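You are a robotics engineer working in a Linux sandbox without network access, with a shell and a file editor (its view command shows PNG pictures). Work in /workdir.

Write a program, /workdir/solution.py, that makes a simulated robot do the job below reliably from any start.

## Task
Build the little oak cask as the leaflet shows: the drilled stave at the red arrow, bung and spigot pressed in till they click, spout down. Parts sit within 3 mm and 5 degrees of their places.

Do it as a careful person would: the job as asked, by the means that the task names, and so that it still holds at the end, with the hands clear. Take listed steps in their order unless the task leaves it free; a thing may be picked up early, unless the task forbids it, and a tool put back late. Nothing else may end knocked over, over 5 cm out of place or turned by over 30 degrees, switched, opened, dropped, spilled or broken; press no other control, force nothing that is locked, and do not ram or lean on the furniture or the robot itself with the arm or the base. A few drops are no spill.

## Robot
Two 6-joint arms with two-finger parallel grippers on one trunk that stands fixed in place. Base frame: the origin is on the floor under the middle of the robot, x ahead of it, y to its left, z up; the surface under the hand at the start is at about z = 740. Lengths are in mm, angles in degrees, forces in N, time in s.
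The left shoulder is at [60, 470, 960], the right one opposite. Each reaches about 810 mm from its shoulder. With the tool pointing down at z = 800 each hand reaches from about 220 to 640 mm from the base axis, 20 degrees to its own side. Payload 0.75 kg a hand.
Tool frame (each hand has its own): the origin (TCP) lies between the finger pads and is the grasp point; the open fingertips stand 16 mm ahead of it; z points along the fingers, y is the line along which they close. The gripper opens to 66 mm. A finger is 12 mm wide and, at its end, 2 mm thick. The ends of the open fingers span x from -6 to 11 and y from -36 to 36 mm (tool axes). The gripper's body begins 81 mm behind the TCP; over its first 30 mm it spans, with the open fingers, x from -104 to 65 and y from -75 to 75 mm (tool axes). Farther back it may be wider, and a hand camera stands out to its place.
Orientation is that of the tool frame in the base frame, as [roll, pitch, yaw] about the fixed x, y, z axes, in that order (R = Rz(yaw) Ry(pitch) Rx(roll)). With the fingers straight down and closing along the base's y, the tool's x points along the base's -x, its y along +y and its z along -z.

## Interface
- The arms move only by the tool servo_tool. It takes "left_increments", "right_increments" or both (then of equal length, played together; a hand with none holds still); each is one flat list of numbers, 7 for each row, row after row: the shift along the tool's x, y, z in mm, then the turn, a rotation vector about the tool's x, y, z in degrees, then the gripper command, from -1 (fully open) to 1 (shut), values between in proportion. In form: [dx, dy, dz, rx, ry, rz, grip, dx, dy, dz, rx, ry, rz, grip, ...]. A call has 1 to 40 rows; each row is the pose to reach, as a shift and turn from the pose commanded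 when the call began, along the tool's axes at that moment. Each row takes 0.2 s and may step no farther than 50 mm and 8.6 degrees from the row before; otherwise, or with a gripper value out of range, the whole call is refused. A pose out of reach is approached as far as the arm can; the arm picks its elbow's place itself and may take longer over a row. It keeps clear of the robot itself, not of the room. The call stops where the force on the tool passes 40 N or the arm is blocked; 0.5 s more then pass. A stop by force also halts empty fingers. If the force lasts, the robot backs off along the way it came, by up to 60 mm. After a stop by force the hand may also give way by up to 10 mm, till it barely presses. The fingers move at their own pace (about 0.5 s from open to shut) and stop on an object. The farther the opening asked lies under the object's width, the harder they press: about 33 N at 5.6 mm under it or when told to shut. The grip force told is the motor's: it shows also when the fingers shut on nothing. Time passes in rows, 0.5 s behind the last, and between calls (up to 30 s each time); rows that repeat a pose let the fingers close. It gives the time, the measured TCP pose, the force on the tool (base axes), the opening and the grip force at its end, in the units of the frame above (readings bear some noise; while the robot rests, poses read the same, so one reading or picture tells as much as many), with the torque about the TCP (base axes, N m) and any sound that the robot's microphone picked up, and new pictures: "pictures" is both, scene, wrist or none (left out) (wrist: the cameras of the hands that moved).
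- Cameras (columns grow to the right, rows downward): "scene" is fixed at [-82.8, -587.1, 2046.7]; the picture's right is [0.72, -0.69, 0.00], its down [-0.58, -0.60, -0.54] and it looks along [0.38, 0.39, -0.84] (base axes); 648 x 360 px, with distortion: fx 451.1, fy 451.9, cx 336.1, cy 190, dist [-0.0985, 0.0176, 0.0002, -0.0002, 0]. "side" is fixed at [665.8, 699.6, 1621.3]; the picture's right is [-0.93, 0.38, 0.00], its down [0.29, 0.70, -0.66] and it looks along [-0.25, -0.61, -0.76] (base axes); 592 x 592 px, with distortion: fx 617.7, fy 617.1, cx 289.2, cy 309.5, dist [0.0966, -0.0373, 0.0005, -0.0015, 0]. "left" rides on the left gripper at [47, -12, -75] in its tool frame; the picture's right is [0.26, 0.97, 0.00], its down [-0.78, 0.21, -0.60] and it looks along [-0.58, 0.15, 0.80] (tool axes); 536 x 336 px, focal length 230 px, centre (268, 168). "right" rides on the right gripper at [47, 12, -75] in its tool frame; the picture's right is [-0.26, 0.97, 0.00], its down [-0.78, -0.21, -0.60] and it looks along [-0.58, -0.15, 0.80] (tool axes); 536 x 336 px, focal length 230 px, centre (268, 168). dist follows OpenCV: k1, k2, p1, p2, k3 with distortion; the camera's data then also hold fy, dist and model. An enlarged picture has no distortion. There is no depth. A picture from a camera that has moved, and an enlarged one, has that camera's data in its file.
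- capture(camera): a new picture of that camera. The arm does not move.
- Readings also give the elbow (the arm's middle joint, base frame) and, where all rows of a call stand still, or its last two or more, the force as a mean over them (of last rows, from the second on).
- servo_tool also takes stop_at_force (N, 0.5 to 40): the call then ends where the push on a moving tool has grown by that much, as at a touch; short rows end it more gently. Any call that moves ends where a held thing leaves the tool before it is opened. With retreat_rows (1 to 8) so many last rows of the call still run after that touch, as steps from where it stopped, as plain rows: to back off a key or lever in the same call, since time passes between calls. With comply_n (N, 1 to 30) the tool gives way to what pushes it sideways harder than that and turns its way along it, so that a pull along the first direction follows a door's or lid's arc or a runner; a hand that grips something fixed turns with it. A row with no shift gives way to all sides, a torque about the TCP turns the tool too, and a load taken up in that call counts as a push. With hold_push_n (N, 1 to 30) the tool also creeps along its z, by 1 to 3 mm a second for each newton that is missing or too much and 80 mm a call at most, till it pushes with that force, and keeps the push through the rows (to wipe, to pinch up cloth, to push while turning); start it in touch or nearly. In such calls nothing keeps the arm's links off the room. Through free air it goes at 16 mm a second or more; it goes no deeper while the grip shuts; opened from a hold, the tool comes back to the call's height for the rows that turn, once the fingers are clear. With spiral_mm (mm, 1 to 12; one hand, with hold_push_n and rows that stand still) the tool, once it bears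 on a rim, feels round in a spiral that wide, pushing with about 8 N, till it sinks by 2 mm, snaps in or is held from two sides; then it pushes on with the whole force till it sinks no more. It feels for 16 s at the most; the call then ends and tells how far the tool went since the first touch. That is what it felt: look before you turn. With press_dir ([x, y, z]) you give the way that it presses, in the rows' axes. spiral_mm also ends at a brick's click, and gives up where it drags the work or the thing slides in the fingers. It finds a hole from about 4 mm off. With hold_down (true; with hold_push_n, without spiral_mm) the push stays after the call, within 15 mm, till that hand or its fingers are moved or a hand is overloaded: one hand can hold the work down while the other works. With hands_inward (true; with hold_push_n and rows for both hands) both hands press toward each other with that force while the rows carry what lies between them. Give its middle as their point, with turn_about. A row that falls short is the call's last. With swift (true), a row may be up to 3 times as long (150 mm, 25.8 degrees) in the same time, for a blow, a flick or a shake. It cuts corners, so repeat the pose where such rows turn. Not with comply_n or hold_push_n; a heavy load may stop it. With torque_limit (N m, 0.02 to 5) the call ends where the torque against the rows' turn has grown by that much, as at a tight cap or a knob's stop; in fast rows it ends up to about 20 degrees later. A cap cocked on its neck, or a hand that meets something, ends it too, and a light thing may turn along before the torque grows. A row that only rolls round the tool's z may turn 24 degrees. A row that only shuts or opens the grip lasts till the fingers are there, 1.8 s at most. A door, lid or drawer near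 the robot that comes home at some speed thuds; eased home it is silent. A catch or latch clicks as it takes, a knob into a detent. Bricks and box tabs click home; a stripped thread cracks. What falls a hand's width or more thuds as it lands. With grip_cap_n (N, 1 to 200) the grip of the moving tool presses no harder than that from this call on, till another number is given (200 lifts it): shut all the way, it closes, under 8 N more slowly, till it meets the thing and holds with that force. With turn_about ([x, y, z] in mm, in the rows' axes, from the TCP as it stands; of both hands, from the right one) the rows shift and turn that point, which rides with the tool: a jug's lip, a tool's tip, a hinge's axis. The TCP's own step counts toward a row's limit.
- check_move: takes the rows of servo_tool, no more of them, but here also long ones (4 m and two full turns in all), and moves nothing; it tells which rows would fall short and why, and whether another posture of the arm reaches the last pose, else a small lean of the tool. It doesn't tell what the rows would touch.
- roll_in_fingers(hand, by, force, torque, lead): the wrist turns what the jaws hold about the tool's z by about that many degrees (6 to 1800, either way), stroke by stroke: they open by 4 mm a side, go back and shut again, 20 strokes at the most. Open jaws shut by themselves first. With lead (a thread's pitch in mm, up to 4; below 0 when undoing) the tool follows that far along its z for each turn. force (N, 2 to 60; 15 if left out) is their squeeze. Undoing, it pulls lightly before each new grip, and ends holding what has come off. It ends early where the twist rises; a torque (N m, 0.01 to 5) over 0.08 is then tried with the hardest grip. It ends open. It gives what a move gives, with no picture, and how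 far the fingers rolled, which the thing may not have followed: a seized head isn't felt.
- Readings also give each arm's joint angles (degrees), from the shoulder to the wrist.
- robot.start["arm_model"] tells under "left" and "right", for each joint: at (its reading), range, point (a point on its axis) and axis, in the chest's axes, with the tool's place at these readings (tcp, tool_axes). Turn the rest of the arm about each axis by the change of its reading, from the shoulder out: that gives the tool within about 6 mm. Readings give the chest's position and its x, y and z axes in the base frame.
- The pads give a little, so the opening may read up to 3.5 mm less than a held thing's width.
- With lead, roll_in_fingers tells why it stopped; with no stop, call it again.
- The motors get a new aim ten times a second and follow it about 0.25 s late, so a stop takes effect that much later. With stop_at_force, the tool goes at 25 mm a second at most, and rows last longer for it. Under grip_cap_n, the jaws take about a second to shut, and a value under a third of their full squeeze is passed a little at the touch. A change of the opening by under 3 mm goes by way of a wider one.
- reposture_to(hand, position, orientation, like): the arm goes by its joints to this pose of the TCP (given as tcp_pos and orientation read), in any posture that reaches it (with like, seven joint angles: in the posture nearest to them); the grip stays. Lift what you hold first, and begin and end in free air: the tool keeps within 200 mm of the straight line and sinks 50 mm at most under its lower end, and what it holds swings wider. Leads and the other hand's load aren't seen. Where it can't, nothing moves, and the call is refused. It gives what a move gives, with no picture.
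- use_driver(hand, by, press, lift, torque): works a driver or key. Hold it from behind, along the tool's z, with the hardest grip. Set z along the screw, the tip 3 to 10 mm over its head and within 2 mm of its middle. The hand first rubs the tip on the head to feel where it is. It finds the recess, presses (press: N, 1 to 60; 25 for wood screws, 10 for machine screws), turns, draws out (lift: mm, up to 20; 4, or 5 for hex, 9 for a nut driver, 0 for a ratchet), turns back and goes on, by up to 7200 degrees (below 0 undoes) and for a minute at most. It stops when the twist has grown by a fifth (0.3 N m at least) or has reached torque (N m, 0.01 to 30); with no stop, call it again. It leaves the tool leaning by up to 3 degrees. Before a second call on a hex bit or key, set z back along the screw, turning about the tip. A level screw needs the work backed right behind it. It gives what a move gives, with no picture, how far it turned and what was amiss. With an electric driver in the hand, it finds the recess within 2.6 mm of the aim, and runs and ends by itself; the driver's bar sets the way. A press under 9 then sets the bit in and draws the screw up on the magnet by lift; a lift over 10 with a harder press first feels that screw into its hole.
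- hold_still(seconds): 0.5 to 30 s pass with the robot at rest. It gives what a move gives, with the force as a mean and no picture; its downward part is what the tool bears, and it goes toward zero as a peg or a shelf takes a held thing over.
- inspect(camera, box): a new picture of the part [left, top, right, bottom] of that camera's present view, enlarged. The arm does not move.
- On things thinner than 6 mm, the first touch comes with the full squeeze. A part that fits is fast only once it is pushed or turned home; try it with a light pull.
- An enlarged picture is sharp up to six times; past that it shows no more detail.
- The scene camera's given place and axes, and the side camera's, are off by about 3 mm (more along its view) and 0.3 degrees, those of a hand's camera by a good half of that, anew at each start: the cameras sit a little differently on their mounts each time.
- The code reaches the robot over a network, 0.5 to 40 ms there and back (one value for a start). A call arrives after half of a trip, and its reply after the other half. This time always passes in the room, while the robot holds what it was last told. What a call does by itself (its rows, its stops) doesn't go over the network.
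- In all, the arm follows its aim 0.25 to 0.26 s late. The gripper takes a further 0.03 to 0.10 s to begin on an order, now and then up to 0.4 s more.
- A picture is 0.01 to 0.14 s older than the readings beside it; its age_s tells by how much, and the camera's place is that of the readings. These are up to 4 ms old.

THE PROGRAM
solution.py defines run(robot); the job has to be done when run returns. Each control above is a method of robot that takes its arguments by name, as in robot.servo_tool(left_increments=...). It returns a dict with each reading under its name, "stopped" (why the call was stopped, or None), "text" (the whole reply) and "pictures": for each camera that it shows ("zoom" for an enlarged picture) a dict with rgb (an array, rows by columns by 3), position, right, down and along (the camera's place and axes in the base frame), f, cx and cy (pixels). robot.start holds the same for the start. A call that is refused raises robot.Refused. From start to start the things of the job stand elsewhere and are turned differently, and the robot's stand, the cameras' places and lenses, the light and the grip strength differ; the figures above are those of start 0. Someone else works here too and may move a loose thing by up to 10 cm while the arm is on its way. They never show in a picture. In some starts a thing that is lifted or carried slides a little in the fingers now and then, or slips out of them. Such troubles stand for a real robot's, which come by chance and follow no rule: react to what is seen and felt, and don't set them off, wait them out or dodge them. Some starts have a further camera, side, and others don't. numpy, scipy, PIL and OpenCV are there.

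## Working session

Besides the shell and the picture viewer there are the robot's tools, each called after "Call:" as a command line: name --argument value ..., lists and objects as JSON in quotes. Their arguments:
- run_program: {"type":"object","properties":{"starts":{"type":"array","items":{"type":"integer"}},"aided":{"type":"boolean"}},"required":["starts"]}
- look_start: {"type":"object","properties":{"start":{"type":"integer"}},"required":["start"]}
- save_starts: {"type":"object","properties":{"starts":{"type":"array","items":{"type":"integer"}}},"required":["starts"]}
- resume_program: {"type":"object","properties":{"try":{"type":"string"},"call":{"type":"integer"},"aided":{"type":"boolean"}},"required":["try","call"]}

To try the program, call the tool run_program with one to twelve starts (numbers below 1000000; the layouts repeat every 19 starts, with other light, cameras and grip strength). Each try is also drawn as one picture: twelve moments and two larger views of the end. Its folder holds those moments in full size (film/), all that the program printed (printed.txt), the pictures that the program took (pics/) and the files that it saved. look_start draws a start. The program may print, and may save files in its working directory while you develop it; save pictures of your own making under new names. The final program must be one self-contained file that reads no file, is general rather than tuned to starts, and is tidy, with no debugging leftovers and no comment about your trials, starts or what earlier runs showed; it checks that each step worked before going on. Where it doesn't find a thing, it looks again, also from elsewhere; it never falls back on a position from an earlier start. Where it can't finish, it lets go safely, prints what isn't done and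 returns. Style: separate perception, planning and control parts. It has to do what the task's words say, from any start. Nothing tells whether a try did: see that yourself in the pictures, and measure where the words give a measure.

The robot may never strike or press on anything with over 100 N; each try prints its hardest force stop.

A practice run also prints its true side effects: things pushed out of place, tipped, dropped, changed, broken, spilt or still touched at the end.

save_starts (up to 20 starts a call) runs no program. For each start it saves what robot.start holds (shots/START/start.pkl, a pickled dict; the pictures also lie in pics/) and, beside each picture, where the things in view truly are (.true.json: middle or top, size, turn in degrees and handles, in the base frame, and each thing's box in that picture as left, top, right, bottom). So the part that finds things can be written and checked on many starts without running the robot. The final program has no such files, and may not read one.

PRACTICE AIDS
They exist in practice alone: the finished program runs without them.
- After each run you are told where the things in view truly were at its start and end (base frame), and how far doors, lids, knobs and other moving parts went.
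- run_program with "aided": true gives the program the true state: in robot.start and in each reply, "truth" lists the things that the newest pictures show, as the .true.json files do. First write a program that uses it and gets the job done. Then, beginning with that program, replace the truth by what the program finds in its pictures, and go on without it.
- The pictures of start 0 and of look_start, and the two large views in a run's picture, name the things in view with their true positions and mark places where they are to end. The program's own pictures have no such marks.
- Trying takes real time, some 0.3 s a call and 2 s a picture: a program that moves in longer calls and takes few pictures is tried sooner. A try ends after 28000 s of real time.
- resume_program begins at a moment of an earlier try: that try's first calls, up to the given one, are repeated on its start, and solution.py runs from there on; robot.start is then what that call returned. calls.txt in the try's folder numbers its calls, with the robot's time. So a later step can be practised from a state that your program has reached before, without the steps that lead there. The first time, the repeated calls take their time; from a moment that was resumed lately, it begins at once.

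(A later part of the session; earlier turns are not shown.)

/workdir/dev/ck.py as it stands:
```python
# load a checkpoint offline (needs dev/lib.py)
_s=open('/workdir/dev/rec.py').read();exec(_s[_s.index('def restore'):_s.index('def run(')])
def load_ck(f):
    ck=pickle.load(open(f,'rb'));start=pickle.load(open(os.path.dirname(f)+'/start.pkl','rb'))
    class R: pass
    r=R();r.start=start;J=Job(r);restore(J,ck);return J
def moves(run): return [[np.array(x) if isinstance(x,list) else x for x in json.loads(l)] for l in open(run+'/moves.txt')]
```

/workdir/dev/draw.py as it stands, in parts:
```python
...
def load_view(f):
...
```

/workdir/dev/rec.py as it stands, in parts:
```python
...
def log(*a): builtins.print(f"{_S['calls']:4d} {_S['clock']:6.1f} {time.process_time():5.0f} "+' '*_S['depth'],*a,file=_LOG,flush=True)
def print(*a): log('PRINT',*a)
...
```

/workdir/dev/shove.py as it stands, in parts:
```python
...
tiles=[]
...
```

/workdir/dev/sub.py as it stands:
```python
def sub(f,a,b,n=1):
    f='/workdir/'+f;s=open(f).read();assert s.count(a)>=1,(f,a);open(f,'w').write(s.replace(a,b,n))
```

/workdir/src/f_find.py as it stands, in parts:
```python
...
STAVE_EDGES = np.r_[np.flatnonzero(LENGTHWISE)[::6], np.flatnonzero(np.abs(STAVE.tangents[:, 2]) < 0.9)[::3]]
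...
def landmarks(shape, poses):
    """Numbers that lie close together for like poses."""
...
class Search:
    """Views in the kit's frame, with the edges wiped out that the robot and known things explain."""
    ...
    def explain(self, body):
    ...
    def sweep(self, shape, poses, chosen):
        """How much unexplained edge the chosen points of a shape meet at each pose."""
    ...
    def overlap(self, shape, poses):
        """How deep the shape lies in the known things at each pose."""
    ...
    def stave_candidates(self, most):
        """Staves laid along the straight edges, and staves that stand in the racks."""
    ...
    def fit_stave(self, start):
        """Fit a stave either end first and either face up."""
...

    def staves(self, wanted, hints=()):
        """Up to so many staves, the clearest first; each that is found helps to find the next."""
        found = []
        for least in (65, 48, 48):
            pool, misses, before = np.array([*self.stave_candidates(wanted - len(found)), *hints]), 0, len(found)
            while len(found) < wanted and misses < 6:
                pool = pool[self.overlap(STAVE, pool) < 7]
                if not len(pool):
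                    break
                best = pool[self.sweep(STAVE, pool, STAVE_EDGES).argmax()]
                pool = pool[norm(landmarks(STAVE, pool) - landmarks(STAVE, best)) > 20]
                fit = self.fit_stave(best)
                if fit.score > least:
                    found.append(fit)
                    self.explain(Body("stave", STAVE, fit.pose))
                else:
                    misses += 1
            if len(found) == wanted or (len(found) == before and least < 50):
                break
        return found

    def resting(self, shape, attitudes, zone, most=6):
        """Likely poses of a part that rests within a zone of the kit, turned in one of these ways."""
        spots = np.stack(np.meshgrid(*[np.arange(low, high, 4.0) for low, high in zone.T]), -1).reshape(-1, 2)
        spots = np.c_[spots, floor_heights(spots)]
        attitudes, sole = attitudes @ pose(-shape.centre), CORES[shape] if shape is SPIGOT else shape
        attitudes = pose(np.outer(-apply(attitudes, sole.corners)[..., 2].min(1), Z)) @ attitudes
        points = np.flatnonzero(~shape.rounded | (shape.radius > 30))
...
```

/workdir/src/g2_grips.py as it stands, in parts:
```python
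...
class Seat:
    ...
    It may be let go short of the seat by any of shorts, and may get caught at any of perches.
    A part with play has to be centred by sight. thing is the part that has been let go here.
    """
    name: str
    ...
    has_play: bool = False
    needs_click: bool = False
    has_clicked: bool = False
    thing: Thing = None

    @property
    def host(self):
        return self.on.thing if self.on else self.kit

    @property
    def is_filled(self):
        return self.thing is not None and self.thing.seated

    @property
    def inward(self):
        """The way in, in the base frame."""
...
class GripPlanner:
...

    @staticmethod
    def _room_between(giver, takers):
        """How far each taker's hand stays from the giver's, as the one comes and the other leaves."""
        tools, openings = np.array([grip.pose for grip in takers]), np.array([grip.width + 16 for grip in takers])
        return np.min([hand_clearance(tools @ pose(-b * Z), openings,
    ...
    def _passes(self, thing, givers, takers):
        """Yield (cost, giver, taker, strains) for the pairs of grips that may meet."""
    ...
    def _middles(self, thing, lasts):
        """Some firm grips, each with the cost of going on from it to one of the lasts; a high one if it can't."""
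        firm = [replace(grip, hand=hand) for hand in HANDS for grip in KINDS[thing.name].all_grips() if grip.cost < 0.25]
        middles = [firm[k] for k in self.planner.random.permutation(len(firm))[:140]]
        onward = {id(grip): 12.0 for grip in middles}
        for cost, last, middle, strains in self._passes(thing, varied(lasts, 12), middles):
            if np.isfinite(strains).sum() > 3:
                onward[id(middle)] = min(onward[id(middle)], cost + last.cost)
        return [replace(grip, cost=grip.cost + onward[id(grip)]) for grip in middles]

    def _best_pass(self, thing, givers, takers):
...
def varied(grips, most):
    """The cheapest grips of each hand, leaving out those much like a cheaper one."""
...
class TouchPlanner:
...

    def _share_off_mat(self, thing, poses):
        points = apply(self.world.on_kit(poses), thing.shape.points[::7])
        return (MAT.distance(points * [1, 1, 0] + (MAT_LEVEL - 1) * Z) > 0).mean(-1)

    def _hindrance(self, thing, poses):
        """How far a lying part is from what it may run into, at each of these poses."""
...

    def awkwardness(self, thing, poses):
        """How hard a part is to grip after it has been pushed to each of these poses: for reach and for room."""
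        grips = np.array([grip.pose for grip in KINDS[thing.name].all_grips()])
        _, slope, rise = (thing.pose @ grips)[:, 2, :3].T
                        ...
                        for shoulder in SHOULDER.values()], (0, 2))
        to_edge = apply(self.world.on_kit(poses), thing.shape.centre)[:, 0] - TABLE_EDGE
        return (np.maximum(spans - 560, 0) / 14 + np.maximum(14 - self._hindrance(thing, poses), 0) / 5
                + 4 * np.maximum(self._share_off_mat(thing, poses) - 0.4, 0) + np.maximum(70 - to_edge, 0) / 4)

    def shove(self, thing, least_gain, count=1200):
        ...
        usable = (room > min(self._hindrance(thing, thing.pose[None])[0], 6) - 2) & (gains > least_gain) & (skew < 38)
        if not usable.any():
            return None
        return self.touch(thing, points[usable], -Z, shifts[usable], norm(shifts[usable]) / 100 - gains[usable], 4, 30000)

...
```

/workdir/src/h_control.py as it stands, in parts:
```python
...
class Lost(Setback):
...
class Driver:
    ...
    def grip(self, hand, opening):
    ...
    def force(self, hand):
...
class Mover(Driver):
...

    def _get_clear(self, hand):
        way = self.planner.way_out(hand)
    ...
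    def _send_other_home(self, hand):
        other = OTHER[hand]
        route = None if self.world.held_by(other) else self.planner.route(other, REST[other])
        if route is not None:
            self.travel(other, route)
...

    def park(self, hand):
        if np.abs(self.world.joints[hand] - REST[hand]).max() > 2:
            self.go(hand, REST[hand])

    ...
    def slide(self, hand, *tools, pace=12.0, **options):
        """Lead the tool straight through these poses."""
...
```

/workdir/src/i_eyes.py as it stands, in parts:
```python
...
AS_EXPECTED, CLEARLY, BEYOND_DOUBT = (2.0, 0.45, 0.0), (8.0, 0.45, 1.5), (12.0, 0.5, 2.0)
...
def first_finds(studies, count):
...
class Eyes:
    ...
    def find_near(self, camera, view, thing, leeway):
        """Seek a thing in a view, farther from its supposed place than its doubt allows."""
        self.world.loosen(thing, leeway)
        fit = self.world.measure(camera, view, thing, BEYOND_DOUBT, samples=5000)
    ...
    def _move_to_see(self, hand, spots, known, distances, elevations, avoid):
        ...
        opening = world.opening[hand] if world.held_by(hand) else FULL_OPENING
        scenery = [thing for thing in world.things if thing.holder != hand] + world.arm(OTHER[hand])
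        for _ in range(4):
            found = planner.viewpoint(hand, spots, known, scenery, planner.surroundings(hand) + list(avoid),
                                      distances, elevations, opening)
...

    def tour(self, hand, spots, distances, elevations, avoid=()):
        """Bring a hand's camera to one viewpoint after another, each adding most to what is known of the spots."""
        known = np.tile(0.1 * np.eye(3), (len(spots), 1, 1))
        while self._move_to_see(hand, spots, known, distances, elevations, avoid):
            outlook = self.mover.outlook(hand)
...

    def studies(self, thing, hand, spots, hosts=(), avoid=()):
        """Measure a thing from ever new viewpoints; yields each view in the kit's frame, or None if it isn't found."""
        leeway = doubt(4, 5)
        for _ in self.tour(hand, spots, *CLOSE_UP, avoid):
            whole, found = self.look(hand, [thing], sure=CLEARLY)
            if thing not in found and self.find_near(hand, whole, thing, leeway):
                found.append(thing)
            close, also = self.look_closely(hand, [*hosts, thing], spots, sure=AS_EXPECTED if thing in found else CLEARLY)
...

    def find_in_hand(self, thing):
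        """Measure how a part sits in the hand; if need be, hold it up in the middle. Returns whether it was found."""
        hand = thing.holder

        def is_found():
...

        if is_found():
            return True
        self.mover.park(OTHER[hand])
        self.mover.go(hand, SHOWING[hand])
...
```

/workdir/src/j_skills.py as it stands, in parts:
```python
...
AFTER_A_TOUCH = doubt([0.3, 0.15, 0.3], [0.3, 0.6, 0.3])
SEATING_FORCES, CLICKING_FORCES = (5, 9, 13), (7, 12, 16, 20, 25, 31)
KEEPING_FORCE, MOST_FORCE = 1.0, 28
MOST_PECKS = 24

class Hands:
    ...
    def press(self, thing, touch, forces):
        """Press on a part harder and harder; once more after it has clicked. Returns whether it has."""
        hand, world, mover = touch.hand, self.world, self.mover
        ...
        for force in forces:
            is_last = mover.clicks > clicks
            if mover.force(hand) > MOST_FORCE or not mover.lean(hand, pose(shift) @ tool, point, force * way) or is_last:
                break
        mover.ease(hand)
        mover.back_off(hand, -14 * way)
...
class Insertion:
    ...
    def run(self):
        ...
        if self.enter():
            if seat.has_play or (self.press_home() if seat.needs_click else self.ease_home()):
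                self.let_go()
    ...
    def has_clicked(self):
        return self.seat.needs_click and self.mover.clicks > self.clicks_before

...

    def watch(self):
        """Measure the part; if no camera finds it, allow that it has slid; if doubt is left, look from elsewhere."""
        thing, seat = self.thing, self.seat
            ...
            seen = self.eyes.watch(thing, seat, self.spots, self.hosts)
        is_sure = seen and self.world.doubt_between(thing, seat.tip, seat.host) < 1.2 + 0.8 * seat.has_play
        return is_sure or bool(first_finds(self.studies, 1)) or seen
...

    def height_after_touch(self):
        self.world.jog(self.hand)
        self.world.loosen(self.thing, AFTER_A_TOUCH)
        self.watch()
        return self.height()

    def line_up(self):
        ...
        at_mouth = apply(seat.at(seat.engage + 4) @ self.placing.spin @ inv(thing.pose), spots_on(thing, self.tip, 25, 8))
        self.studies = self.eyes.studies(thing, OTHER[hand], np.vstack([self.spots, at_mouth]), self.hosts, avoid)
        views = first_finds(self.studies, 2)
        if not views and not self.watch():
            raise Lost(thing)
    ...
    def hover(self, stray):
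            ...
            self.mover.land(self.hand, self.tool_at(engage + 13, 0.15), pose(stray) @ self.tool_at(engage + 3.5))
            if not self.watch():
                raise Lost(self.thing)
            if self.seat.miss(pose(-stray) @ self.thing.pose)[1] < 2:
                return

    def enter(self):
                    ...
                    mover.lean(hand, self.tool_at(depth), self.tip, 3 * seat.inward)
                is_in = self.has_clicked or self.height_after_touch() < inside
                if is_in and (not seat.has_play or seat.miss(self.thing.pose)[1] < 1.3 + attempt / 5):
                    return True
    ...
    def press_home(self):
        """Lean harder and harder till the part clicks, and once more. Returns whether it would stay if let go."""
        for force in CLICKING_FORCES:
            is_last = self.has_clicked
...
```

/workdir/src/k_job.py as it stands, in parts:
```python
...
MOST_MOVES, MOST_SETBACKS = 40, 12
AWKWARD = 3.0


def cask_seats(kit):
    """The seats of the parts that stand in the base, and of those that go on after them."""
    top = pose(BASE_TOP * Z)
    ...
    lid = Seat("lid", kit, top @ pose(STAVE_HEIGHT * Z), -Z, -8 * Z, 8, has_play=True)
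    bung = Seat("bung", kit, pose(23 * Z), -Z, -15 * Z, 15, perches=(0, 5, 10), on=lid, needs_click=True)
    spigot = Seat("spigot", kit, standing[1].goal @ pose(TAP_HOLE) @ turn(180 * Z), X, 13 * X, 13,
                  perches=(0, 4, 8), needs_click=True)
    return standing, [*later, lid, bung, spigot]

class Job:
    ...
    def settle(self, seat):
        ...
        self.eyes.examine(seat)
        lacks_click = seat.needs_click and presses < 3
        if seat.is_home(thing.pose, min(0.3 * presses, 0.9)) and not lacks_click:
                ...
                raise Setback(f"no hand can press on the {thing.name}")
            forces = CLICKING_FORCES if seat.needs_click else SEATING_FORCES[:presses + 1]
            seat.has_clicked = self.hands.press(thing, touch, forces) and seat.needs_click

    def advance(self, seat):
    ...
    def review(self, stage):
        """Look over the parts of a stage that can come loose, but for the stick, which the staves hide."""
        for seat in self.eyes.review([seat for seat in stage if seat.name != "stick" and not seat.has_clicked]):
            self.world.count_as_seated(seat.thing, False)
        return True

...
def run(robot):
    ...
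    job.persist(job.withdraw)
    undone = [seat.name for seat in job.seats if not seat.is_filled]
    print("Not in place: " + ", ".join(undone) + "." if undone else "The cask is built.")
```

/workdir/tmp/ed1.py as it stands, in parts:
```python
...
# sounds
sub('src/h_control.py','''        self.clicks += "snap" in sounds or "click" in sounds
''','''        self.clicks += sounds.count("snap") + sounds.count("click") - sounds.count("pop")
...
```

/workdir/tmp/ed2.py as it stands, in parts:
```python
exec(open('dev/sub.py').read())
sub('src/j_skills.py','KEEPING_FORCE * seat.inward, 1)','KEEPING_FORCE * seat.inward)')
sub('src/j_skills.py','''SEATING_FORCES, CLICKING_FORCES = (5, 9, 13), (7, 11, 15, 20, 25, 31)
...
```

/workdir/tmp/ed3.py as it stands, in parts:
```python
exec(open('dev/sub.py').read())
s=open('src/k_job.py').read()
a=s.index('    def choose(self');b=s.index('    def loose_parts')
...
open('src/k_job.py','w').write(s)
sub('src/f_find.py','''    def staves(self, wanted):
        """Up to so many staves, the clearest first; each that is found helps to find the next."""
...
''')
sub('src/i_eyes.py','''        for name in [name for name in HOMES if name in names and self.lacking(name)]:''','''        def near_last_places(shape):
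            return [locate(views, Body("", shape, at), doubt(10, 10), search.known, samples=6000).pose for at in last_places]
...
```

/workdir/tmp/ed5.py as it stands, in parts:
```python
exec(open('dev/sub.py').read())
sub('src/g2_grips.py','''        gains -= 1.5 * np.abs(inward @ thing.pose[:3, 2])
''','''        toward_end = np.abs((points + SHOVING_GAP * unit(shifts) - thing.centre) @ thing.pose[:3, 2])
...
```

```bash
cd /workdir && cat > dev/tourtest.py <<'EOF'
exec(open('/workdir/dev/lib.py').read());exec(open('/workdir/dev/ck.py').read())
import re
cases=[]
for run in ['023_start52','023_start27','023_start53','022_start20','023_start47']:
    L=open(f'runs/{run}/log.txt').read().split('\n')
    for l in L:
        m=re.match(r'\s*(\d+) .*insertion stave.* S\((-?\d+)\)',l)
        if m and abs(int(m[2]))>=72: cases.append((run,int(m[1]),int(m[2])))
def trial(J,variant):
    w,pl=J.world,J.planner;thing=[t for t in w.things if t.holder][0];hand=thing.holder;o=OTHER[hand]
    seat=[s for s in J.seats if not s.is_filled][0];grip=J.hands.grip_on(thing)
    placing=J.grips.placings(hand,thing,[grip],seat,3)[0]
    I=Insertion(J.eyes,thing,seat,placing)
    start,end=I.tool_at(seat.engage+20,1),I.tool_at(placing.short)
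    later=(I.tool_at(seat.engage+13),end,pose(STAND_OFF*placing.way_out)@end)
    w.joints[hand]=w.posture(hand,start);w.joints[o]=REST[o];w._refresh()
    avoid=[b.grown(ARM_MARGIN/2) for tool in later for b in arm_bodies(hand,*w.reach(hand,w.posture(hand,tool)),placing.opening)]
    at_mouth=apply(seat.at(seat.engage+4)@placing.spin@inv(thing.pose),spots_on(thing,I.tip,25,8))
    spots=np.vstack([I.spots,at_mouth]);known=np.tile((0.7 if variant=='prior' else 0.1)*np.eye(3),(len(spots),1,1));out=[]
    scenery=[t for t in w.things if t.holder!=o]+w.arm(hand)
    mouth=Body('',thing.shape,seat.at(seat.engage+3.5)@placing.spin)
    for k in range(4):
        f=pl.viewpoint(o,spots,known,scenery,pl.surroundings(o)+avoid,*CLOSE_UP,FULL_OPENING)
        if not f:out.append('none');continue
        w.joints[o]=f[0];w._refresh();v=J.mover.outlook(o);sh=v.shows(spots,w.things);inf=bearing_information(v.eye,spots)
        known+=inf*sh[:,None,None] if variant!='rigid' else inf[sh].mean(0) if sh.any() else 0
        ol=Outline(v,mouth,[t for t in w.things if t is not thing])
        out.append(f"{len(ol.points):3d}/{(ol.points[:,2]<15).sum():2d}@{azimuth(w.on_kit(v.pose)[:3,3]-w.on_kit(mouth.pose)[:3,3]):4.0f}")
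    return hand[0]+' '+'  '.join(out)
for run,c,slot in cases[int(sys.argv[1])::2]:
    print(run,c,slot)
    for variant in ('now','prior','rigid'):
        print('   ',f'{variant:6s}',trial(load_ck(f'runs/{run}/ck{c:04d}.pkl'),variant))
EOF
(timeout 500 python -u dev/tourtest.py 0 > tmp/t0.txt 2>&1 &) ; timeout 500 python -u dev/tourtest.py 1 > tmp/t1.txt 2>&1; sleep 5; cat tmp/t0.txt tmp/t1.txt
```

```text
023_start52 380 72
    now    l  51/ 0@-117   85/36@ -88  137/ 0@-115  188/36@-106
    prior  l  82/35@-127  184/31@-119  112/ 0@-118  133/37@-125
    rigid  l  51/ 0@-117   85/36@ -88  137/ 0@-115  119/37@-128
023_start52 479 108
    now    r 244/46@  79  199/49@ 136  166/40@  97  190/39@  65
    prior  r 244/46@  79  192/44@  92  184/40@ 121  156/43@  63
    rigid  r 244/46@  79  190/49@ 135  148/39@  66  168/44@ 101
023_start52 766 -108
    now    r  56/28@ 111   30/ 0@ 125  204/42@ 167  201/44@ 173
    prior  r  56/28@ 111  162/34@ 107  171/40@ 164   78/ 0@ 113
    rigid  r  56/28@ 111   22/ 0@  83   75/32@ 102  201/44@ 173
023_start27 349 72
    now    l  66/ 0@-117   96/36@ -88  144/ 5@-114  180/37@-122
    prior  l   0/ 0@-126  157/35@-125  144/ 5@-114  182/37@-121
    rigid  l  66/ 0@-117   96/36@ -88  160/39@-110  166/35@-119
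023_start27 456 108
    now    l  78/46@ -95  108/ 8@ -98  138/41@-106   91/17@ -93
    prior  l  78/46@ -95  108/ 8@ -98  205/51@ -97   91/17@ -93
    rigid  l  78/46@ -95  175/41@ -92  138/41@-106  137/39@-107
023_start27 573 -108
    now    r  54/39@ 104  196/25@  61   54/ 0@  61  139/ 0@  64
    prior  r  54/39@ 104  194/30@  86  116/31@ 101  139/ 0@  64
    rigid  r  54/39@ 104  197/32@  88  211/42@  95  136/ 0@  66
023_start27 629 144
    now    r 245/45@ 113  209/40@-164  214/42@  94   86/27@  92
    prior  r 245/45@ 113  209/40@-164  214/42@  94  201/28@  85
    rigid  r 245/45@ 113  209/40@-164  214/42@  94   81/25@  86
023_start53 369 72
    now    l  61/ 0@-117  130/25@-125  141/ 3@-114   78/11@ -92
    prior  l 176/33@-125  189/30@-119  116/ 1@-117  180/33@-136
    rigid  l  61/ 0@-117   51/32@-129  141/ 3@-114  105/33@ -87
023_start53 495 108
    now    l 231/36@-163  197/45@ 177  174/44@ -93  238/42@-167
    prior  l 231/44@-164  222/42@-160  236/48@ 170  247/48@ 171
    rigid  l 231/36@-163  289/56@-159  205/51@ -97  239/45@-167
023_start53 613 144
    now    r 243/45@ 113  206/44@ 175  116/17@  54  200/37@  78
    prior  r 243/45@ 113  199/40@  93  162/42@ 180  200/37@  78
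    rigid  r 243/45@ 113  199/40@  93  131/26@  70  214/44@ 178
023_start53 689 -144
    now    l 157/44@ -98  166/43@-123  143/39@ 167  139/15@ -52
    prior  l 157/44@ -98  171/42@-123  148/33@ 155   72/17@ -58
    rigid  l 157/44@ -98  134/39@ 175  135/35@-104  106/45@ -99
022_start20 416 -72
    now    r 185/30@ 110  152/37@ 125  151/31@  96  178/37@ 133
    prior  r 185/30@ 110  114/33@ 124  174/36@ 125  178/37@ 133
    rigid  r 185/30@ 110  125/40@ 125  179/36@ 125  178/37@ 133
022_start20 579 -108
    now    l 162/40@ -91  164/37@ -68  239/50@-164  211/35@ -64
    prior  l 162/40@ -91  160/40@-124  114/34@ -63  125/33@-129
    rigid  l 162/40@ -91  193/38@ -60  130/30@ -62  208/41@ -95
022_start20 727 -144
    now    l 158/44@ -98  164/40@-126  143/39@ 167   71/17@ -58
    prior  l 158/44@ -98  164/40@-126  143/39@ 167   65/19@ -62
    rigid  l 158/44@ -98  134/39@ 174  196/40@ -92   98/17@ -59
023_start47 384 -72
    now    r 133/23@ 103  170/34@ 123  155/31@  96   53/32@ 129
    prior  r 133/23@ 103  129/40@ 126  238/38@ 119  183/35@ 130
    rigid  r 133/23@ 103  129/40@ 126  156/31@  97  158/35@ 122
023_start47 386 -72
    now    r 133/23@ 103  170/34@ 123  155/31@  96   53/32@ 129
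    prior  r 133/23@ 103  129/40@ 126  238/38@ 119  183/35@ 130
    rigid  r 133/23@ 103  129/40@ 126  156/31@  97  158/35@ 122
023_start47 461 108
    now    r 205/40@  55  144/52@ 138  197/41@  93  287/56@-157
    prior  r 205/40@  55  163/45@ 144  197/41@  93  187/41@ 104
    rigid  r 205/40@  55  164/51@ 142  197/41@  93  180/44@ 101
023_start47 560 144
    now    r 182/44@ 178  194/40@  93  132/13@  44   97/39@ 104
    prior  r 182/44@ 178  194/40@  93  160/39@ 112  194/37@  78
    rigid  r 182/44@ 178  194/40@  93  209/37@ 104  194/37@  78
023_start52 436 -72
    now    r 184/29@ 111  132/37@ 124   58/38@ 124  178/32@ 134
    prior  r  53/37@ 127  183/37@ 128   58/38@ 124  178/32@ 134
    rigid  r 184/29@ 111  128/40@ 126   58/38@ 124  143/39@ 125
023_start52 605 -108
    now    r  95/28@ 111   33/19@ 115   95/40@ 104   61/17@  97
    prior  r  95/28@ 111  177/34@ 107  113/35@ 105   61/17@  97
    rigid  r  95/28@ 111   26/16@ 117   75/32@ 102   91/22@ 113
023_start52 904 144
    now    r 227/45@ 113  212/40@  93  208/38@-162  257/52@ 171
    prior  r 227/45@ 113   83/23@  78  212/42@  94  261/52@ 167
    rigid  r 227/45@ 113   83/23@  78  212/42@  94  246/52@ 166
023_start27 396 -72
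    now    r 191/46@-178  146/49@ 164  144/33@ 124  141/33@ 123
    prior  r 191/46@-178   80/37@ 159  165/46@ 172  160/47@ 174
    rigid  r 191/46@-178  172/44@ 171  164/33@ 126  157/26@ 113
023_start27 505 -108
    now    r  71/17@  97  201/27@  70   97/22@ 113   93/ 0@  65
    prior  r  71/17@  97  201/27@  70   97/22@ 113  none
    rigid  r  71/17@  97  197/32@  88  112/36@ 105    0/ 0@  72
023_start27 582 -108
    now    r  52/39@ 104  133/ 0@  69  120/36@ 105   93/ 0@  64
    prior  r  52/39@ 104  180/34@ 107  120/36@ 105   44/ 8@  95
    rigid  r  52/39@ 104  197/32@  88  120/36@ 105  176/14@  66
023_start27 706 -144
    now    l 203/44@ -98  140/32@ 144  215/44@-177   72/17@ -58
    prior  l 203/44@ -98  194/40@-126  212/51@-171   72/17@ -58
    rigid  l 203/44@ -98  224/40@-179  225/45@-174   98/17@ -59
023_start53 421 -72
    now    r 196/30@ 111  131/33@ 128  122/33@ 127   84/21@ 154
    prior  r  50/37@ 127  147/28@ 118   77/34@ 127  163/ 4@ 110
    rigid  r 196/30@ 111  198/33@ 120  185/36@ 126  153/47@ 175
023_start53 559 -108
    now    l 184/36@ -86  154/43@-121  117/34@ -63  196/41@ -63
    prior  l 184/36@ -86  154/43@-121  117/34@ -63  244/48@-170
    rigid  l 184/36@ -86  160/43@-120  129/29@ -62   96/30@ -60
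023_start53 687 -144
    now    l 157/44@ -98  166/43@-123  143/39@ 167  139/15@ -52
    prior  l 157/44@ -98  171/42@-123  148/33@ 155   72/17@ -58
    rigid  l 157/44@ -98  134/39@ 175  135/35@-104  106/45@ -99
022_start20 365 72
    now    l  79/ 0@-117  138/32@-126  115/ 0@-118   97/12@-100
    prior  l  91/32@ -89  164/37@-127  115/ 0@-118   40/ 0@-124
    rigid  l  79/ 0@-117   52/27@-129  142/ 0@-115   60/33@ -87
022_start20 478 108
    now    l 153/43@ -95    0/ 0@ -85  209/48@ 169  157/42@-104
    prior  l  85/51@ -95   83/ 5@ -98  234/48@ 171  255/54@-152
    rigid  l 153/43@ -95  108/ 0@ 171  234/48@ 171  186/36@-162
022_start20 646 144
    now    l 194/41@ 179  144/29@-142    0/ 0@-154  166/34@-147
    prior  l 107/18@-130  169/41@-173  152/37@-154  163/34@-149
    rigid  l 194/41@ 179  137/30@-142  220/45@ 173  145/20@-158
023_start47 334 72
    now    r 184/41@  66  184/51@ 103  192/32@ 119  189/47@  46
    prior  r 184/41@  66  171/50@ 101  106/52@  95  148/42@  67
    rigid  r 184/41@  66  176/51@ 104  152/37@  54  148/42@  67
023_start47 385 -72
    now    r 133/23@ 103  170/34@ 123  155/31@  96   53/32@ 129
    prior  r 133/23@ 103  129/40@ 126  238/38@ 119  183/35@ 130
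    rigid  r 133/23@ 103  129/40@ 126  156/31@  97  158/35@ 122
023_start47 413 -72
    now    r 149/32@ 119    2/ 0@  95  173/34@ 122  130/29@ 157
    prior  r 149/32@ 119  130/35@ 122  104/36@ 160  130/29@ 157
    rigid  r 149/32@ 119  120/ 9@  85  120/ 0@ 126  132/31@ 158
023_start47 515 -108
    now    r 204/45@-167  285/55@ 159  154/51@-168   99/ 0@ 104
    prior  r 139/37@ 173  120/47@-170  272/54@ 155  253/46@ 180
    rigid  r 204/45@-167  205/43@ 166  287/56@ 157  253/46@ 180
023_start47 677 -144
    now    l 194/39@ -91  201/40@-124  165/15@ -53  145/19@ -61
    prior  l 194/39@ -91  244/50@-118   86/35@ 151  206/35@ -87
    rigid  l 194/39@ -91  239/47@-118   95/34@ 151  142/49@-117
```

```bash
cd /workdir && cat > tmp/t.py <<'EOF'
exec(open('/workdir/dev/lib.py').read());exec(open('/workdir/dev/ck.py').read())
for c,near in ((510,[120,424,-41]),(803,[-31,167,-33])):
    J=load_ck(f'runs/023_start52/ck{c:04d}.pkl');w,pl=J.world,J.planner
    t=min(w.things,key=lambda t:norm(apply(inv(w.kit.pose),t.centre)-near));hand='left';spots=spots_on(t)
    print(c,w.joints,w.opening,[w.on_kit(w.tool(h))[:3,3] for h in HANDS])
    print('clear',pl.arm_clearance(hand,w.joints[hand][None],pl.room(),66),pl.arm_clearance(hand,w.joints[hand][None],pl.other_arm(hand),66),pl.headroom(hand,w.joints[hand][None]))
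    known=np.tile(0.1*np.eye(3),(len(spots),1,1))
    scenery=[x for x in w.things if x.holder!=hand]+w.arm('right')
    for k in range(3):
        f=pl.viewpoint(hand,spots,known,scenery,pl.surroundings(hand),*CLOSE_UP,66)
        print(f, f and pl.route(hand,f[0],66) is not None)
    print('wayout',pl.way_out(hand),'other home',pl.route('right',REST['right']) is not None)
    w.joints['right']=REST['right'];print(pl.route(hand,f[0],66) is not None)
EOF
timeout 300 python -u tmp/t.py
```

```text
510 {'left': array([-75.64,  54.82,  70.06,  72.2 ,  80.81, -18.34]), 'right': array([ 59.88,  40.26,  65.35, -67.58,  43.82,  76.73])} {'left': 65.5, 'right': 21.0} [array([-203.51,   26.8 ,   58.38]), array([-67.19,  34.75, 179.88])]
clear [25.] [25.] [-3.05]
(array([-16.52,  54.99,  48.17,  16.95,  66.53, -47.54]), np.float64(5.069799611572452)) False
(array([-19.13,  48.73,  65.88,  41.91,  58.9 ,  63.16]), np.float64(5.185977935412036)) False
(array([ -8.08,  42.55,  73.22,   0.51,  46.38, -13.39]), np.float64(5.237361223308334)) False
wayout None other home True
True
803 {'left': array([-74.38,  43.19,  79.27,  78.29,  57.58, -40.41]), 'right': array([ 57.42,  50.66,  37.27, -50.05,  81.54,  75.15])} {'left': 65.6, 'right': 22.3} [array([-201.54,  -26.38,  104.81]), array([-56.8 , -32.32, 187.08])]
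clear [25.] [25.] [13.96]
(array([ -30.73,   42.84,   61.45,  -21.17,   53.72, -104.62]), np.float64(3.110890607179366)) False
(array([-18.58,  49.1 ,  49.73, -37.75,  83.91, -13.32]), np.float64(2.836956411812318)) False
(array([-31.93,  53.48,  33.94,  -8.3 ,  83.53, -97.56]), np.float64(2.7946814509146374)) False
wayout None other home True
True
```

```bash
cd /workdir && cat > tmp/ed.py <<'EOF'
exec(open('dev/sub.py').read())
# --- spigot: its own gentle forces and its own stage
sub('src/g2_grips.py','''    A part with play has to be centred by sight. thing is the part that has been let go here.
''','''    A part with play has to be centred by sight; one that clicks is pressed with one of clicking after another.
    thing is the part that has been let go here.
''')
sub('src/g2_grips.py','''    needs_click: bool = False
''','''    clicking: tuple = ()
''')
sub('src/j_skills.py','''SEATING_FORCES, CLICKING_FORCES = (5, 9, 13), (7, 12, 16, 20, 25, 31)
KEEPING_FORCE, MOST_FORCE = 1.0, 28
''','''SEATING_FORCES, KEEPING_FORCE, MOST_FORCE = (5, 9, 13), 1.0, 28
''')
sub('src/j_skills.py','''        """Press on a part harder and harder; once more after it has clicked. Returns whether it has."""''',
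'''        """Press on a part harder and harder, unless the work gives way. Returns whether it has clicked."""''')
sub('src/j_skills.py','''            is_last = mover.clicks > clicks
            if mover.force(hand) > MOST_FORCE or not mover.lean(hand, pose(shift) @ tool, point, force * way) or is_last:
                break
''','''            has_given_way = (world.tool(hand) - pose(shift) @ tool)[:3, 3] @ way > 8
            if (mover.clicks > clicks or has_given_way or mover.force(hand) > MOST_FORCE
                    or not mover.lean(hand, pose(shift) @ tool, point, force * way)):
                break
''')
sub('src/j_skills.py','self.press_home() if seat.needs_click else','self.press_home() if seat.clicking else')
sub('src/j_skills.py','return self.seat.needs_click and self.mover.clicks','return bool(self.seat.clicking) and self.mover.clicks')
sub('src/j_skills.py','for force in CLICKING_FORCES:','for force in self.seat.clicking:')
sub('src/k_job.py','''AWKWARD = 3.0
''','''AWKWARD = 4.5
# The spigot is pushed level, and the loose cask would slide away from much force.
BUNG_FORCES, SPIGOT_FORCES = (7, 12, 16, 20, 25, 31), (5, 6.2, 7.3, 8.3, 9.3)
''')
sub('src/k_job.py','on=lid, needs_click=True)','on=lid, clicking=BUNG_FORCES)')
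sub('src/k_job.py','''perches=(0, 4, 8), needs_click=True)
    return standing, [*later, lid, bung, spigot]''','''perches=(0, 4, 8), clicking=SPIGOT_FORCES)
    return standing, [*later, lid, bung], [spigot]''')
sub('src/k_job.py','''    """The seats of the parts that stand in the base, and of those that go on after them."""''','''    """The seats in three stages: of the parts that stand in the base, of those that go on from above, of the spigot."""''')
sub('src/k_job.py','lacks_click = seat.needs_click and presses < 3','lacks_click = seat.clicking and presses < 3')
sub('src/k_job.py','''            forces = CLICKING_FORCES if seat.needs_click else SEATING_FORCES[:presses + 1]
            seat.has_clicked = self.hands.press(thing, touch, forces) and seat.needs_click
''','''            has_clicked = self.hands.press(thing, touch, seat.clicking or SEATING_FORCES[:presses + 1])
            seat.has_clicked = has_clicked and bool(seat.clicking)
''')
sub('src/k_job.py','''        for seat in self.eyes.review([seat for seat in stage if seat.name != "stick" and not seat.has_clicked]):
            self.world.count_as_seated(seat.thing, False)
''','''        seats = [seat for seat in stage if seat.name != "stick" and not seat.clicking]
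        for seat in self.eyes.review(seats) if seats else ():
            self.world.count_as_seated(seat.thing, False)
''')
sub('src/k_job.py','''    undone = [seat.name for seat in job.seats if not seat.is_filled]
    print("Not in place: " + ", ".join(undone) + "." if undone else "The cask is built.")''','''    undone = [seat.name + (" not clicked home" if seat.is_filled else " not in place")
              for seat in job.seats if not seat.is_filled or (seat.clicking and not seat.has_clicked)]
    print("Not done: " + ", ".join(undone) + "." if undone else "The cask is built.")''')

# --- making way for a look
sub('src/h_control.py','''        route = None if self.world.held_by(other) else self.planner.route(other, REST[other])
''','''        route = None if self.world.held_by(other) or self.is_parked(other) else self.planner.route(other, REST[other])
''')
sub('src/h_control.py','''    def _get_clear(self, hand):''','''    def make_way(self, hand):
        self._get_clear(hand)
        self._send_other_home(hand)

    def _get_clear(self, hand):''')
sub('src/h_control.py','''    def park(self, hand):
        if np.abs(self.world.joints[hand] - REST[hand]).max() > 2:
''','''    def is_parked(self, hand):
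        return np.abs(self.world.joints[hand] - REST[hand]).max() < 2

    def park(self, hand):
        if not self.is_parked(hand):
''')
sub('src/i_eyes.py','''        scenery = [thing for thing in world.things if thing.holder != hand] + world.arm(OTHER[hand])
        for _ in range(4):
''','''        for attempt in range(4):
            if attempt == 2:
                self.mover.make_way(hand)
            scenery = [thing for thing in world.things if thing.holder != hand] + world.arm(OTHER[hand])
''')

# --- studies: full views first, and no wide search among the staves
sub('src/i_eyes.py','''    def tour(self, hand, spots, distances, elevations, avoid=()):
        """Bring a hand's camera to one viewpoint after another, each adding most to what is known of the spots."""
        known = np.tile(0.1 * np.eye(3), (len(spots), 1, 1))
''','''    def tour(self, hand, spots, distances, elevations, avoid=(), known=0.1):
        """Bring a hand's camera to one viewpoint after another, each adding most to what is known of the spots.

        The more is known of them at first, the less a view of a few new spots counts against a view of many.
        """
        known = np.tile(known * np.eye(3), (len(spots), 1, 1))
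''')
sub('src/i_eyes.py','''    def studies(self, thing, hand, spots, hosts=(), avoid=()):
        """Measure a thing from ever new viewpoints; yields each view in the kit's frame, or None if it isn't found."""
        leeway = doubt(4, 5)
        for _ in self.tour(hand, spots, *CLOSE_UP, avoid):
            whole, found = self.look(hand, [thing], sure=CLEARLY)
            if thing not in found and self.find_near(hand, whole, thing, leeway):
''','''    def studies(self, thing, hand, spots, hosts=(), avoid=(), may_have_moved=True):
        """Measure a thing from ever new viewpoints; yields each view in the kit's frame, or None if it isn't found."""
        leeway = doubt(4, 5)
        for _ in self.tour(hand, spots, *CLOSE_UP, avoid, 0.7):
            whole, found = self.look(hand, [thing], sure=CLEARLY)
            if thing not in found and may_have_moved and self.find_near(hand, whole, thing, leeway):
''')
sub('src/i_eyes.py','''        """Seek a thing in a view, farther from its supposed place than its doubt allows."""
''','''        """Seek a thing in a view that should show it well, farther from its supposed place than its doubt allows."""
        if view.shows(spots_on(thing, most=60), self.world.things).mean() < 0.2:
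            return None
''')
sub('src/j_skills.py','''        self.studies = self.eyes.studies(thing, OTHER[hand], np.vstack([self.spots, at_mouth]), self.hosts, avoid)
        views = first_finds(self.studies, 2)
''','''        views = first_finds(self.eyes.studies(thing, OTHER[hand], np.vstack([self.spots, at_mouth]), self.hosts, avoid), 2)
        self.studies = self.second_looks(avoid)
''')
sub('src/j_skills.py','''    def watch(self):
        """Measure the part; if no''','''    @property
    def tip_doubt(self):
        return self.world.doubt_between(self.thing, self.seat.tip, self.seat.host)

    def second_looks(self, avoid):
        """Studies of the part where it is when the first of them is asked for."""
        yield from self.eyes.studies(self.thing, OTHER[self.hand], self.spots, self.hosts, avoid, may_have_moved=False)

    def watch(self):
        """Measure the part; if no''')
sub('src/j_skills.py','is_sure = seen and self.world.doubt_between(thing, seat.tip, seat.host) < 1.2','is_sure = seen and self.tip_doubt < 1.2')
sub('src/j_skills.py','''    def height_after_touch(self):
        self.world.jog(self.hand)
        self.world.loosen(self.thing, AFTER_A_TOUCH)
        self.watch()
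        return self.height()
''','''    def watch_after_touch(self):
        """Returns whether the part's place is known again."""
        self.world.jog(self.hand)
        self.world.loosen(self.thing, AFTER_A_TOUCH)
        return self.watch() and self.tip_doubt < 3
''')
sub('src/j_skills.py','is_in = self.has_clicked or self.height_after_touch() < inside','is_in = self.has_clicked or (self.watch_after_touch() and self.height() < inside)')
sub('src/j_skills.py','''            self.height_after_touch()
''','''            self.watch_after_touch()
''')
sub('src/j_skills.py','''            if not self.watch():
                raise Lost(self.thing)
''','''            if not self.watch():
                self.mover.slide(self.hand, self.tool_at(engage + 20, 1))
                raise Lost(self.thing)
''')
sub('src/i_eyes.py','''    def find_in_hand(self, thing):
        """Measure how a part sits in the hand; if need be, hold it up in the middle. Returns whether it was found."""
''','''    def find_in_hand(self, thing):
        """Measure how a part sits in the hand; if need be, hold it up in the middle. Returns whether it was found."""
''')
sub('src/i_eyes.py','''        if is_found():
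            return True
''','''        is_at_the_cask = norm(self.world.on_kit(thing.pose)[:2, 3]) < 85
        if not is_at_the_cask and is_found():
            return True
''')

# --- two hand-overs of foresight
sub('src/g2_grips.py','''        """Some firm grips, each with the cost of going on from it to one of the lasts; a high one if it can't."""
''','''        """Some firm grips, each with the cost of one or two passes from it to a last; a high one if there are none."""
''')
sub('src/g2_grips.py','''        onward = {id(grip): 12.0 for grip in middles}
        for cost, last, middle, strains in self._passes(thing, varied(lasts, 12), middles):
            if np.isfinite(strains).sum() > 3:
                onward[id(middle)] = min(onward[id(middle)], cost + last.cost)
        return [replace(grip, cost=grip.cost + onward[id(grip)]) for grip in middles]
''','''        onward = {id(grip): 16.0 for grip in middles}
        for _ in range(2):
            for cost, last, middle, strains in self._passes(thing, varied(lasts, 12), middles):
                if np.isfinite(strains).sum() > 3:
                    onward[id(middle)] = min(onward[id(middle)], cost + last.cost)
            lasts = [replace(grip, cost=grip.cost + onward[id(grip)]) for grip in middles]
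        return lasts
''')
EOF
python tmp/ed.py && grep -n "needs_click\|CLICKING\|height_after" src/*.py dev/*.py
```

```text
(no output)
```

```bash
cd /workdir && cat > tmp/ed.py <<'EOF'
exec(open('dev/sub.py').read())
s=open('src/f_find.py').read()
a=s.index('    def staves(self, wanted, hints=()):');b=s.index('    def resting(self')
new='''    def staves(self, wanted, hints=()):
        """Up to so many staves, the clearest first; each that is found helps to find the next.

        The candidates are rated by the edges that they meet; if staves are still lacking, by a full fit.
        """
        found, pool = [], None
        for least, is_thorough in ((65, False), (48, False), (48, True), (48, True)):
            before, misses = len(found), 0
            pool = np.array([*self.stave_candidates(wanted - before), *hints])
            pool = pool[self.overlap(STAVE, pool) < 7]
            ratings = np.array([self.fit(STAVE, at).score for at in pool]) if is_thorough else None
            left = np.arange(len(pool))
            while len(found) < wanted and misses < 6 and len(left):
                best = pool[left[(ratings[left] if is_thorough else self.sweep(STAVE, pool[left], STAVE_EDGES)).argmax()]]
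                left = left[norm(landmarks(STAVE, pool[left]) - landmarks(STAVE, best)) > 20]
                fit = self.fit_stave(best)
                if fit.score > least:
                    found.append(fit)
                    self.explain(Body("stave", STAVE, fit.pose))
                    left = left[self.overlap(STAVE, pool[left]) < 7]
                else:
                    misses += 1
            if len(found) == wanted or (len(found) == before and is_thorough):
                break
        return found

'''.replace("found, pool = [], None","found = []")
open('src/f_find.py','w').write(s[:a]+new+s[b:])
EOF
python tmp/ed.py; cat > tmp/t.py <<'EOF'
exec(open('/workdir/dev/lib.py').read());exec(open('/workdir/dev/ck.py').read())
run='runs/023_start31'
J=load_ck(run+'/ck0112.pkl');w=J.world
def V(k):
    v=load_view(f'{run}/v{k:03d}.pkl');return v.seen_from(v.d['things'][0][1])
known=[t.moved(inv(w.kit.pose)) for t in w.things]
print([(b.name,b.centre.round()) for b in known])
for ks in (range(15,25),range(96,104)):
    views=[V(k) for k in ks];t0=time.time()
    S=Search(views,known);f=S.staves(1);print([(x.score,apply(x.pose,STAVE.centre)) for x in f],time.time()-t0)
views=[V(k) for k in range(15,25)];t0=time.time()
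S=Search(views,[b for b in known if 'stave' not in b.name]);f=S.staves(10);print([(round(x.score),apply(x.pose,STAVE.centre).round()) for x in f],time.time()-t0)
EOF
timeout 500 python -u tmp/t.py
```

```text
[('kit', array([180.,  -0., -45.])), ('leaflet', array([307., -10.,  82.])), ('lid', array([  17., -167.,  -24.])), ('iron hoop', array([  85., -411.,  -33.])), ('steel hoop', array([-169., -401.,  -29.])), ('stick', array([ 1.,  0., 46.])), ('stave', array([ -5., 384., -16.])), ('stave', array([-88., 155.,  39.])), ('stave', array([156., 336., -35.])), ('stave', array([ -7., 364., -33.])), ('stave', array([179., 184., -34.])), ('stave', array([150., 278., -34.])), ('stave', array([ 35., 190.,  46.])), ('stave', array([-70., 298.,  46.])), ('stave', array([-70., 245.,  47.])), ('bung', array([-160.,  187.,  -17.])), ('spigot', array([-147.,   -0.,  -10.]))]
[(np.float64(79.14789793266718), array([-62.76, 190.91,  47.03]))] 7.71401047706604
[(np.float64(50.17881687598324), array([-63.34, 190.57,  45.94]))] 16.25111675262451
[(176, array([ -5., 384., -16.])), (116, array([-88., 155.,  39.])), (158, array([156., 336., -35.])), (133, array([ -7., 364., -33.])), (135, array([150., 278., -34.])), (85, array([179., 185., -34.])), (184, array([-70., 298.,  46.])), (115, array([ 35., 190.,  46.])), (164, array([-70., 245.,  47.])), (79, array([-63., 191.,  47.]))] 8.887236833572388
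```

```bash
cd /workdir && cat > tmp/ed.py <<'EOF'
exec(open('dev/sub.py').read())
sub('src/g2_grips.py','''    def _share_off_mat(self, thing, poses):
        points = apply(self.world.on_kit(poses), thing.shape.points[::7])
        return (MAT.distance(points * [1, 1, 0] + (MAT_LEVEL - 1) * Z) > 0).mean(-1)
''','''    def _share_off_mat(self, thing, poses, by=0.0):
        """The share of a part that lies farther than so much beyond the mat's edge."""
        points = apply(self.world.on_kit(poses), thing.shape.points[::7])
        return (MAT.distance(points * [1, 1, 0] + (MAT_LEVEL - 1) * Z) > by).mean(-1)
''')
sub('src/g2_grips.py','''    def awkwardness(self, thing, poses):
        """How hard a part is to grip after it has been pushed to each of these poses: for reach and for room."""
        grips =''','''    @staticmethod
    def _overreach(thing, poses):
        """How hard it is for the arms to reach a lying part from above, at each of these poses."""
        grips =''')
sub('src/g2_grips.py','''        to_edge = apply(self.world.on_kit(poses), thing.shape.centre)[:, 0] - TABLE_EDGE
        return (np.maximum(spans - 560, 0) / 14 + np.maximum(14 - self._hindrance(thing, poses), 0) / 5
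                + 4 * np.maximum(self._share_off_mat(thing, poses) - 0.4, 0) + np.maximum(70 - to_edge, 0) / 4)
''','''        return np.maximum(spans - 560, 0) / 14

    def awkwardness(self, thing, poses):
        """How hard a part is to grip after it has been pushed to each of these poses: for reach and for room."""
        to_edge = apply(self.world.on_kit(poses), thing.shape.centre)[:, 0] - TABLE_EDGE
        off_mat, well_off_mat = (self._share_off_mat(thing, poses, by) for by in (0, 45))
        return (self._overreach(thing, poses) + np.maximum(14 - self._hindrance(thing, poses), 0) / 5
                + 4 * np.maximum(off_mat - 0.4, 0) + 8 * np.maximum(off_mat - well_off_mat - 0.5, 0)
                + np.maximum(70 - to_edge, 0) / 4)
''')
sub('src/g2_grips.py','''        if not usable.any():
            return None
        return self.touch''','''        usable &= self._overreach(thing, ends) < max(self._overreach(thing, thing.pose[None])[0] + 0.7, 1.5)
        if not usable.any():
            return None
        return self.touch''')
EOF
python tmp/ed.py; cat dev/shove.py; grep -v " v[0-9]" runs/023_start45/log.txt | grep -E "shove|PRINT|check_on|take " | cut -c1-170 | tail -32
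```

```text
exec(open('dev/lib.py').read());exec(open('dev/ck.py').read());exec(open('dev/fake.py').read())
tiles=[]
def draw(w,t,seq):
    im=np.full((420,360,3),255,np.uint8)
    def px(p): p=apply(inv(w.kit.pose),p);return np.c_[(480-p[:,1])*.8,(290-p[:,0])*.8+20].astype(np.int32)
    def poly(p,c,th=1): q=px(p);cv2.polylines(im,[cv2.convexHull(q)],True,c,th)
    poly(apply(w.kit.pose,MAT.corners),(0,160,0))
    for s_ in FIXTURES.solids:poly(apply(w.kit.pose,s_.corners),(150,150,150))
    for o in w.things[1:]:
        if o is not t:poly(apply(o.pose,o.shape.corners),(200,200,200))
    for k,(p,tl,sh) in enumerate(seq):
        c=[(0,0,0),(255,0,0),(0,0,255),(200,0,200),(0,150,150),(150,150,0),(0,0,0)][k]
        poly(apply(p,t.shape.corners),c)
        if tl is not None:
            a=apply(tl,np.array([[4,0,15.5],[4,0,-40]]));q=px(np.vstack([a,a[:1]+sh]));cv2.line(im,tuple(q[0]),tuple(q[1]),c,3);cv2.arrowedLine(im,tuple(q[0]),tuple(q[2]),c,1)
    tiles.append(im)
def trial(w,t,tag):
    P=Planner(w);P.unseen_height=12;G=GripPlanner(P);T=TouchPlanner(G);seq=[];out=[]
    for k in range(6):
        t0=time.time();c=min([g.cost for g in G.ways_to_take(t,[],most=6000)],default=99);out.append(f'c{c:.1f} a{T.awkwardness(t,t.pose[None])[0]:.1f} borne{int(G.is_borne(t))}')
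        tc=T.shove(t,1 if c<99 else .3) if c>3+.5*k else None
        if not tc:seq.append((t.pose,None,None));break
        sh=t.pose[:3,:3]@tc.shift;seq.append((t.pose,t.pose@tc.pose,sh));out.append(f'[{tc.hand[0]} {norm(sh):.0f}mm tilt{angle((t.pose@tc.pose)[:3,2],-Z):.0f} room{room_to_move(w.posture(tc.hand,t.pose@tc.pose)):.0f} {time.time()-t0:.0f}s]')
        w.put(t,shoved(t,apply(t.pose,tc.point),sh),doubt(1,1))
    print(tag,*out,flush=True);draw(w,t,seq)
for s,xy in ((7,(93,183)),(9,(185,111)),(14,(105,216)),(15,(106,227))):
    w=fake_world(s);t=min(w.things,key=lambda t:norm(apply(inv(w.kit.pose),t.centre)[:2]-xy))
    w.things=[x for x in w.things if 'stave' not in x.name or x is t];trial(w,t,s)
for r,c in ((26,700),(28,590),(33,860),(34,790)):
    f=sorted(x for x in glob.glob(f'runs/022_start{r}/ck*.pkl') if int(x[-8:-4])>=c)[0]
    w=load_ck(f).world;t=[t for t in w.named('stave') if not t.seated][0];trial(w,t,r)
cv2.imwrite('tmp/m.png',np.vstack([np.hstack(tiles[:4]),np.hstack(tiles[4:])])[...,::-1])
 729 1565.0   442  check_on stave@[136. 148. -45.] 2
 735 1575.5   452  check_on stave@[135. 156. -45.]
 741 1589.9   457  shove stave@[135. 156. -46.] T(left,p[ -1.  -5. 167.],s[  1.  -3. -28.],z[ 0.87 -0.36 -0.33])
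 751 1608.9   458  check_on stave@[135. 138. -45.] 2
 757 1616.6   467  check_on stave@[136. 135. -44.]
 763 1630.1   470  shove stave@[136. 135. -45.] T(left,p[ -2.   8. 172.],s[  1.   1. -32.],z[ 0.87 -0.36 -0.32])
 773 1650.0   471  check_on stave@[137. 113. -45.] 2
 780 1665.4   480  check_on stave@[136. 109. -47.]
 786 1680.7   484  shove stave@[137. 115. -44.] T(left,p[ -3.   7. 162.],s[  1.   2. -26.],z[ 0.88 -0.41 -0.23])
 796 1698.1   485  check_on stave@[139. 100. -44.] 2
 802 1707.4   494  check_on stave@[136.  95. -45.]
 808 1725.5   498  shove stave@[137.  97. -44.] T(left,p[ -2.  -1. 172.],s[  1.   5. -29.],z[ 0.83 -0.53 -0.18])
 818 1745.2   499  check_on stave@[137.  78. -44.] 2
 825 1758.3   507  check_on stave@[138.  86. -44.]
 831 1771.8   511  PRINT Setback: the stave can be neither gripped nor pushed.
 831 1771.8   518  check_on stave@[138.  86. -44.]
 838 1796.9   523  PRINT Setback: the stave can be neither gripped nor pushed.
 838 1796.9   529  check_on stave@[138.  85. -46.]
 845 1819.2   532  shove stave@[138.  86. -44.] T(left,p[ -4.  10. 171.],s[  1.  -1. -30.],z[ 0.87 -0.35 -0.35])
 855 1835.4   533  check_on stave@[142.  68. -44.] 2
 862 1850.2   541  check_on stave@[139.  74. -45.]
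 868 1864.2   545  PRINT Setback: the stave can be neither gripped nor pushed.
 868 1864.2   553  check_on stave@[140.  75. -44.]
 874 1883.8   556  PRINT Setback: the stave can be neither gripped nor pushed.
 874 1883.8   562  check_on stave@[140.  74. -45.]
 880 1898.9   565  PRINT Setback: the stave can be neither gripped nor pushed.
 880 1898.9   569  check_on stave@[140.  75. -44.]
 886 1913.0   572  PRINT Setback: the stave can be neither gripped nor pushed.
 886 1913.0   578  check_on stave@[140.  75. -45.]
 893 1934.6   581  PRINT Setback: the stave can be neither gripped nor pushed.
 893 1934.6   586  check_on stave@[140.  75. -44.]
 900 1954.2   590  PRINT Setback: the stave can be neither gripped nor pushed.
```

```bash
cd /workdir && python - <<'EOF'
exec(open('dev/sub.py').read())
sub('dev/shove.py',"c>3+.5*k","c>AWKWARD+.5*k")
sub('dev/shove.py',"for r,c in ((26,700),(28,590),(33,860),(34,790)):","for r,c in (('022_start26',700),('022_start28',590),('022_start33',860),('022_start34',790),('023_start45',640),('023_start45',730),('023_start37',640),('023_start52',689)):")
sub('dev/shove.py',"runs/022_start{r}/","runs/{r}/")
sub('dev/shove.py',"np.hstack(tiles[4:])]","np.hstack(tiles[4:8]),np.hstack(tiles[8:])]")
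EOF
timeout 570 python -u dev/shove.py
```

```text
7 c3.4 a2.1 borne1
9 c4.7 a8.3 borne1
14 c3.6 a3.4 borne1
15 c6.5 a5.6 borne1 [l 41mm tilt35 room10 4s] c5.3 a2.3 borne1 [l 39mm tilt26 room16 13s] c2.4 a0.8 borne1
022_start26 c1.4 a2.0 borne1
022_start28 c99.0 a9.6 borne1
022_start33 c6.3 a2.6 borne1 [l 25mm tilt27 room7 7s] c6.5 a0.7 borne1
022_start34 c99.0 a10.0 borne1 [l 27mm tilt34 room11 5s] c10.9 a8.9 borne1 [l 31mm tilt45 room4 2s] c6.8 a7.0 borne1
023_start45 c3.2 a2.0 borne1
023_start45 c99.0 a12.4 borne1 [l 62mm tilt33 room15 3s] c99.0 a10.3 borne1
023_start37 c99.0 a9.0 borne1
023_start52 c3.4 a0.4 borne1
```

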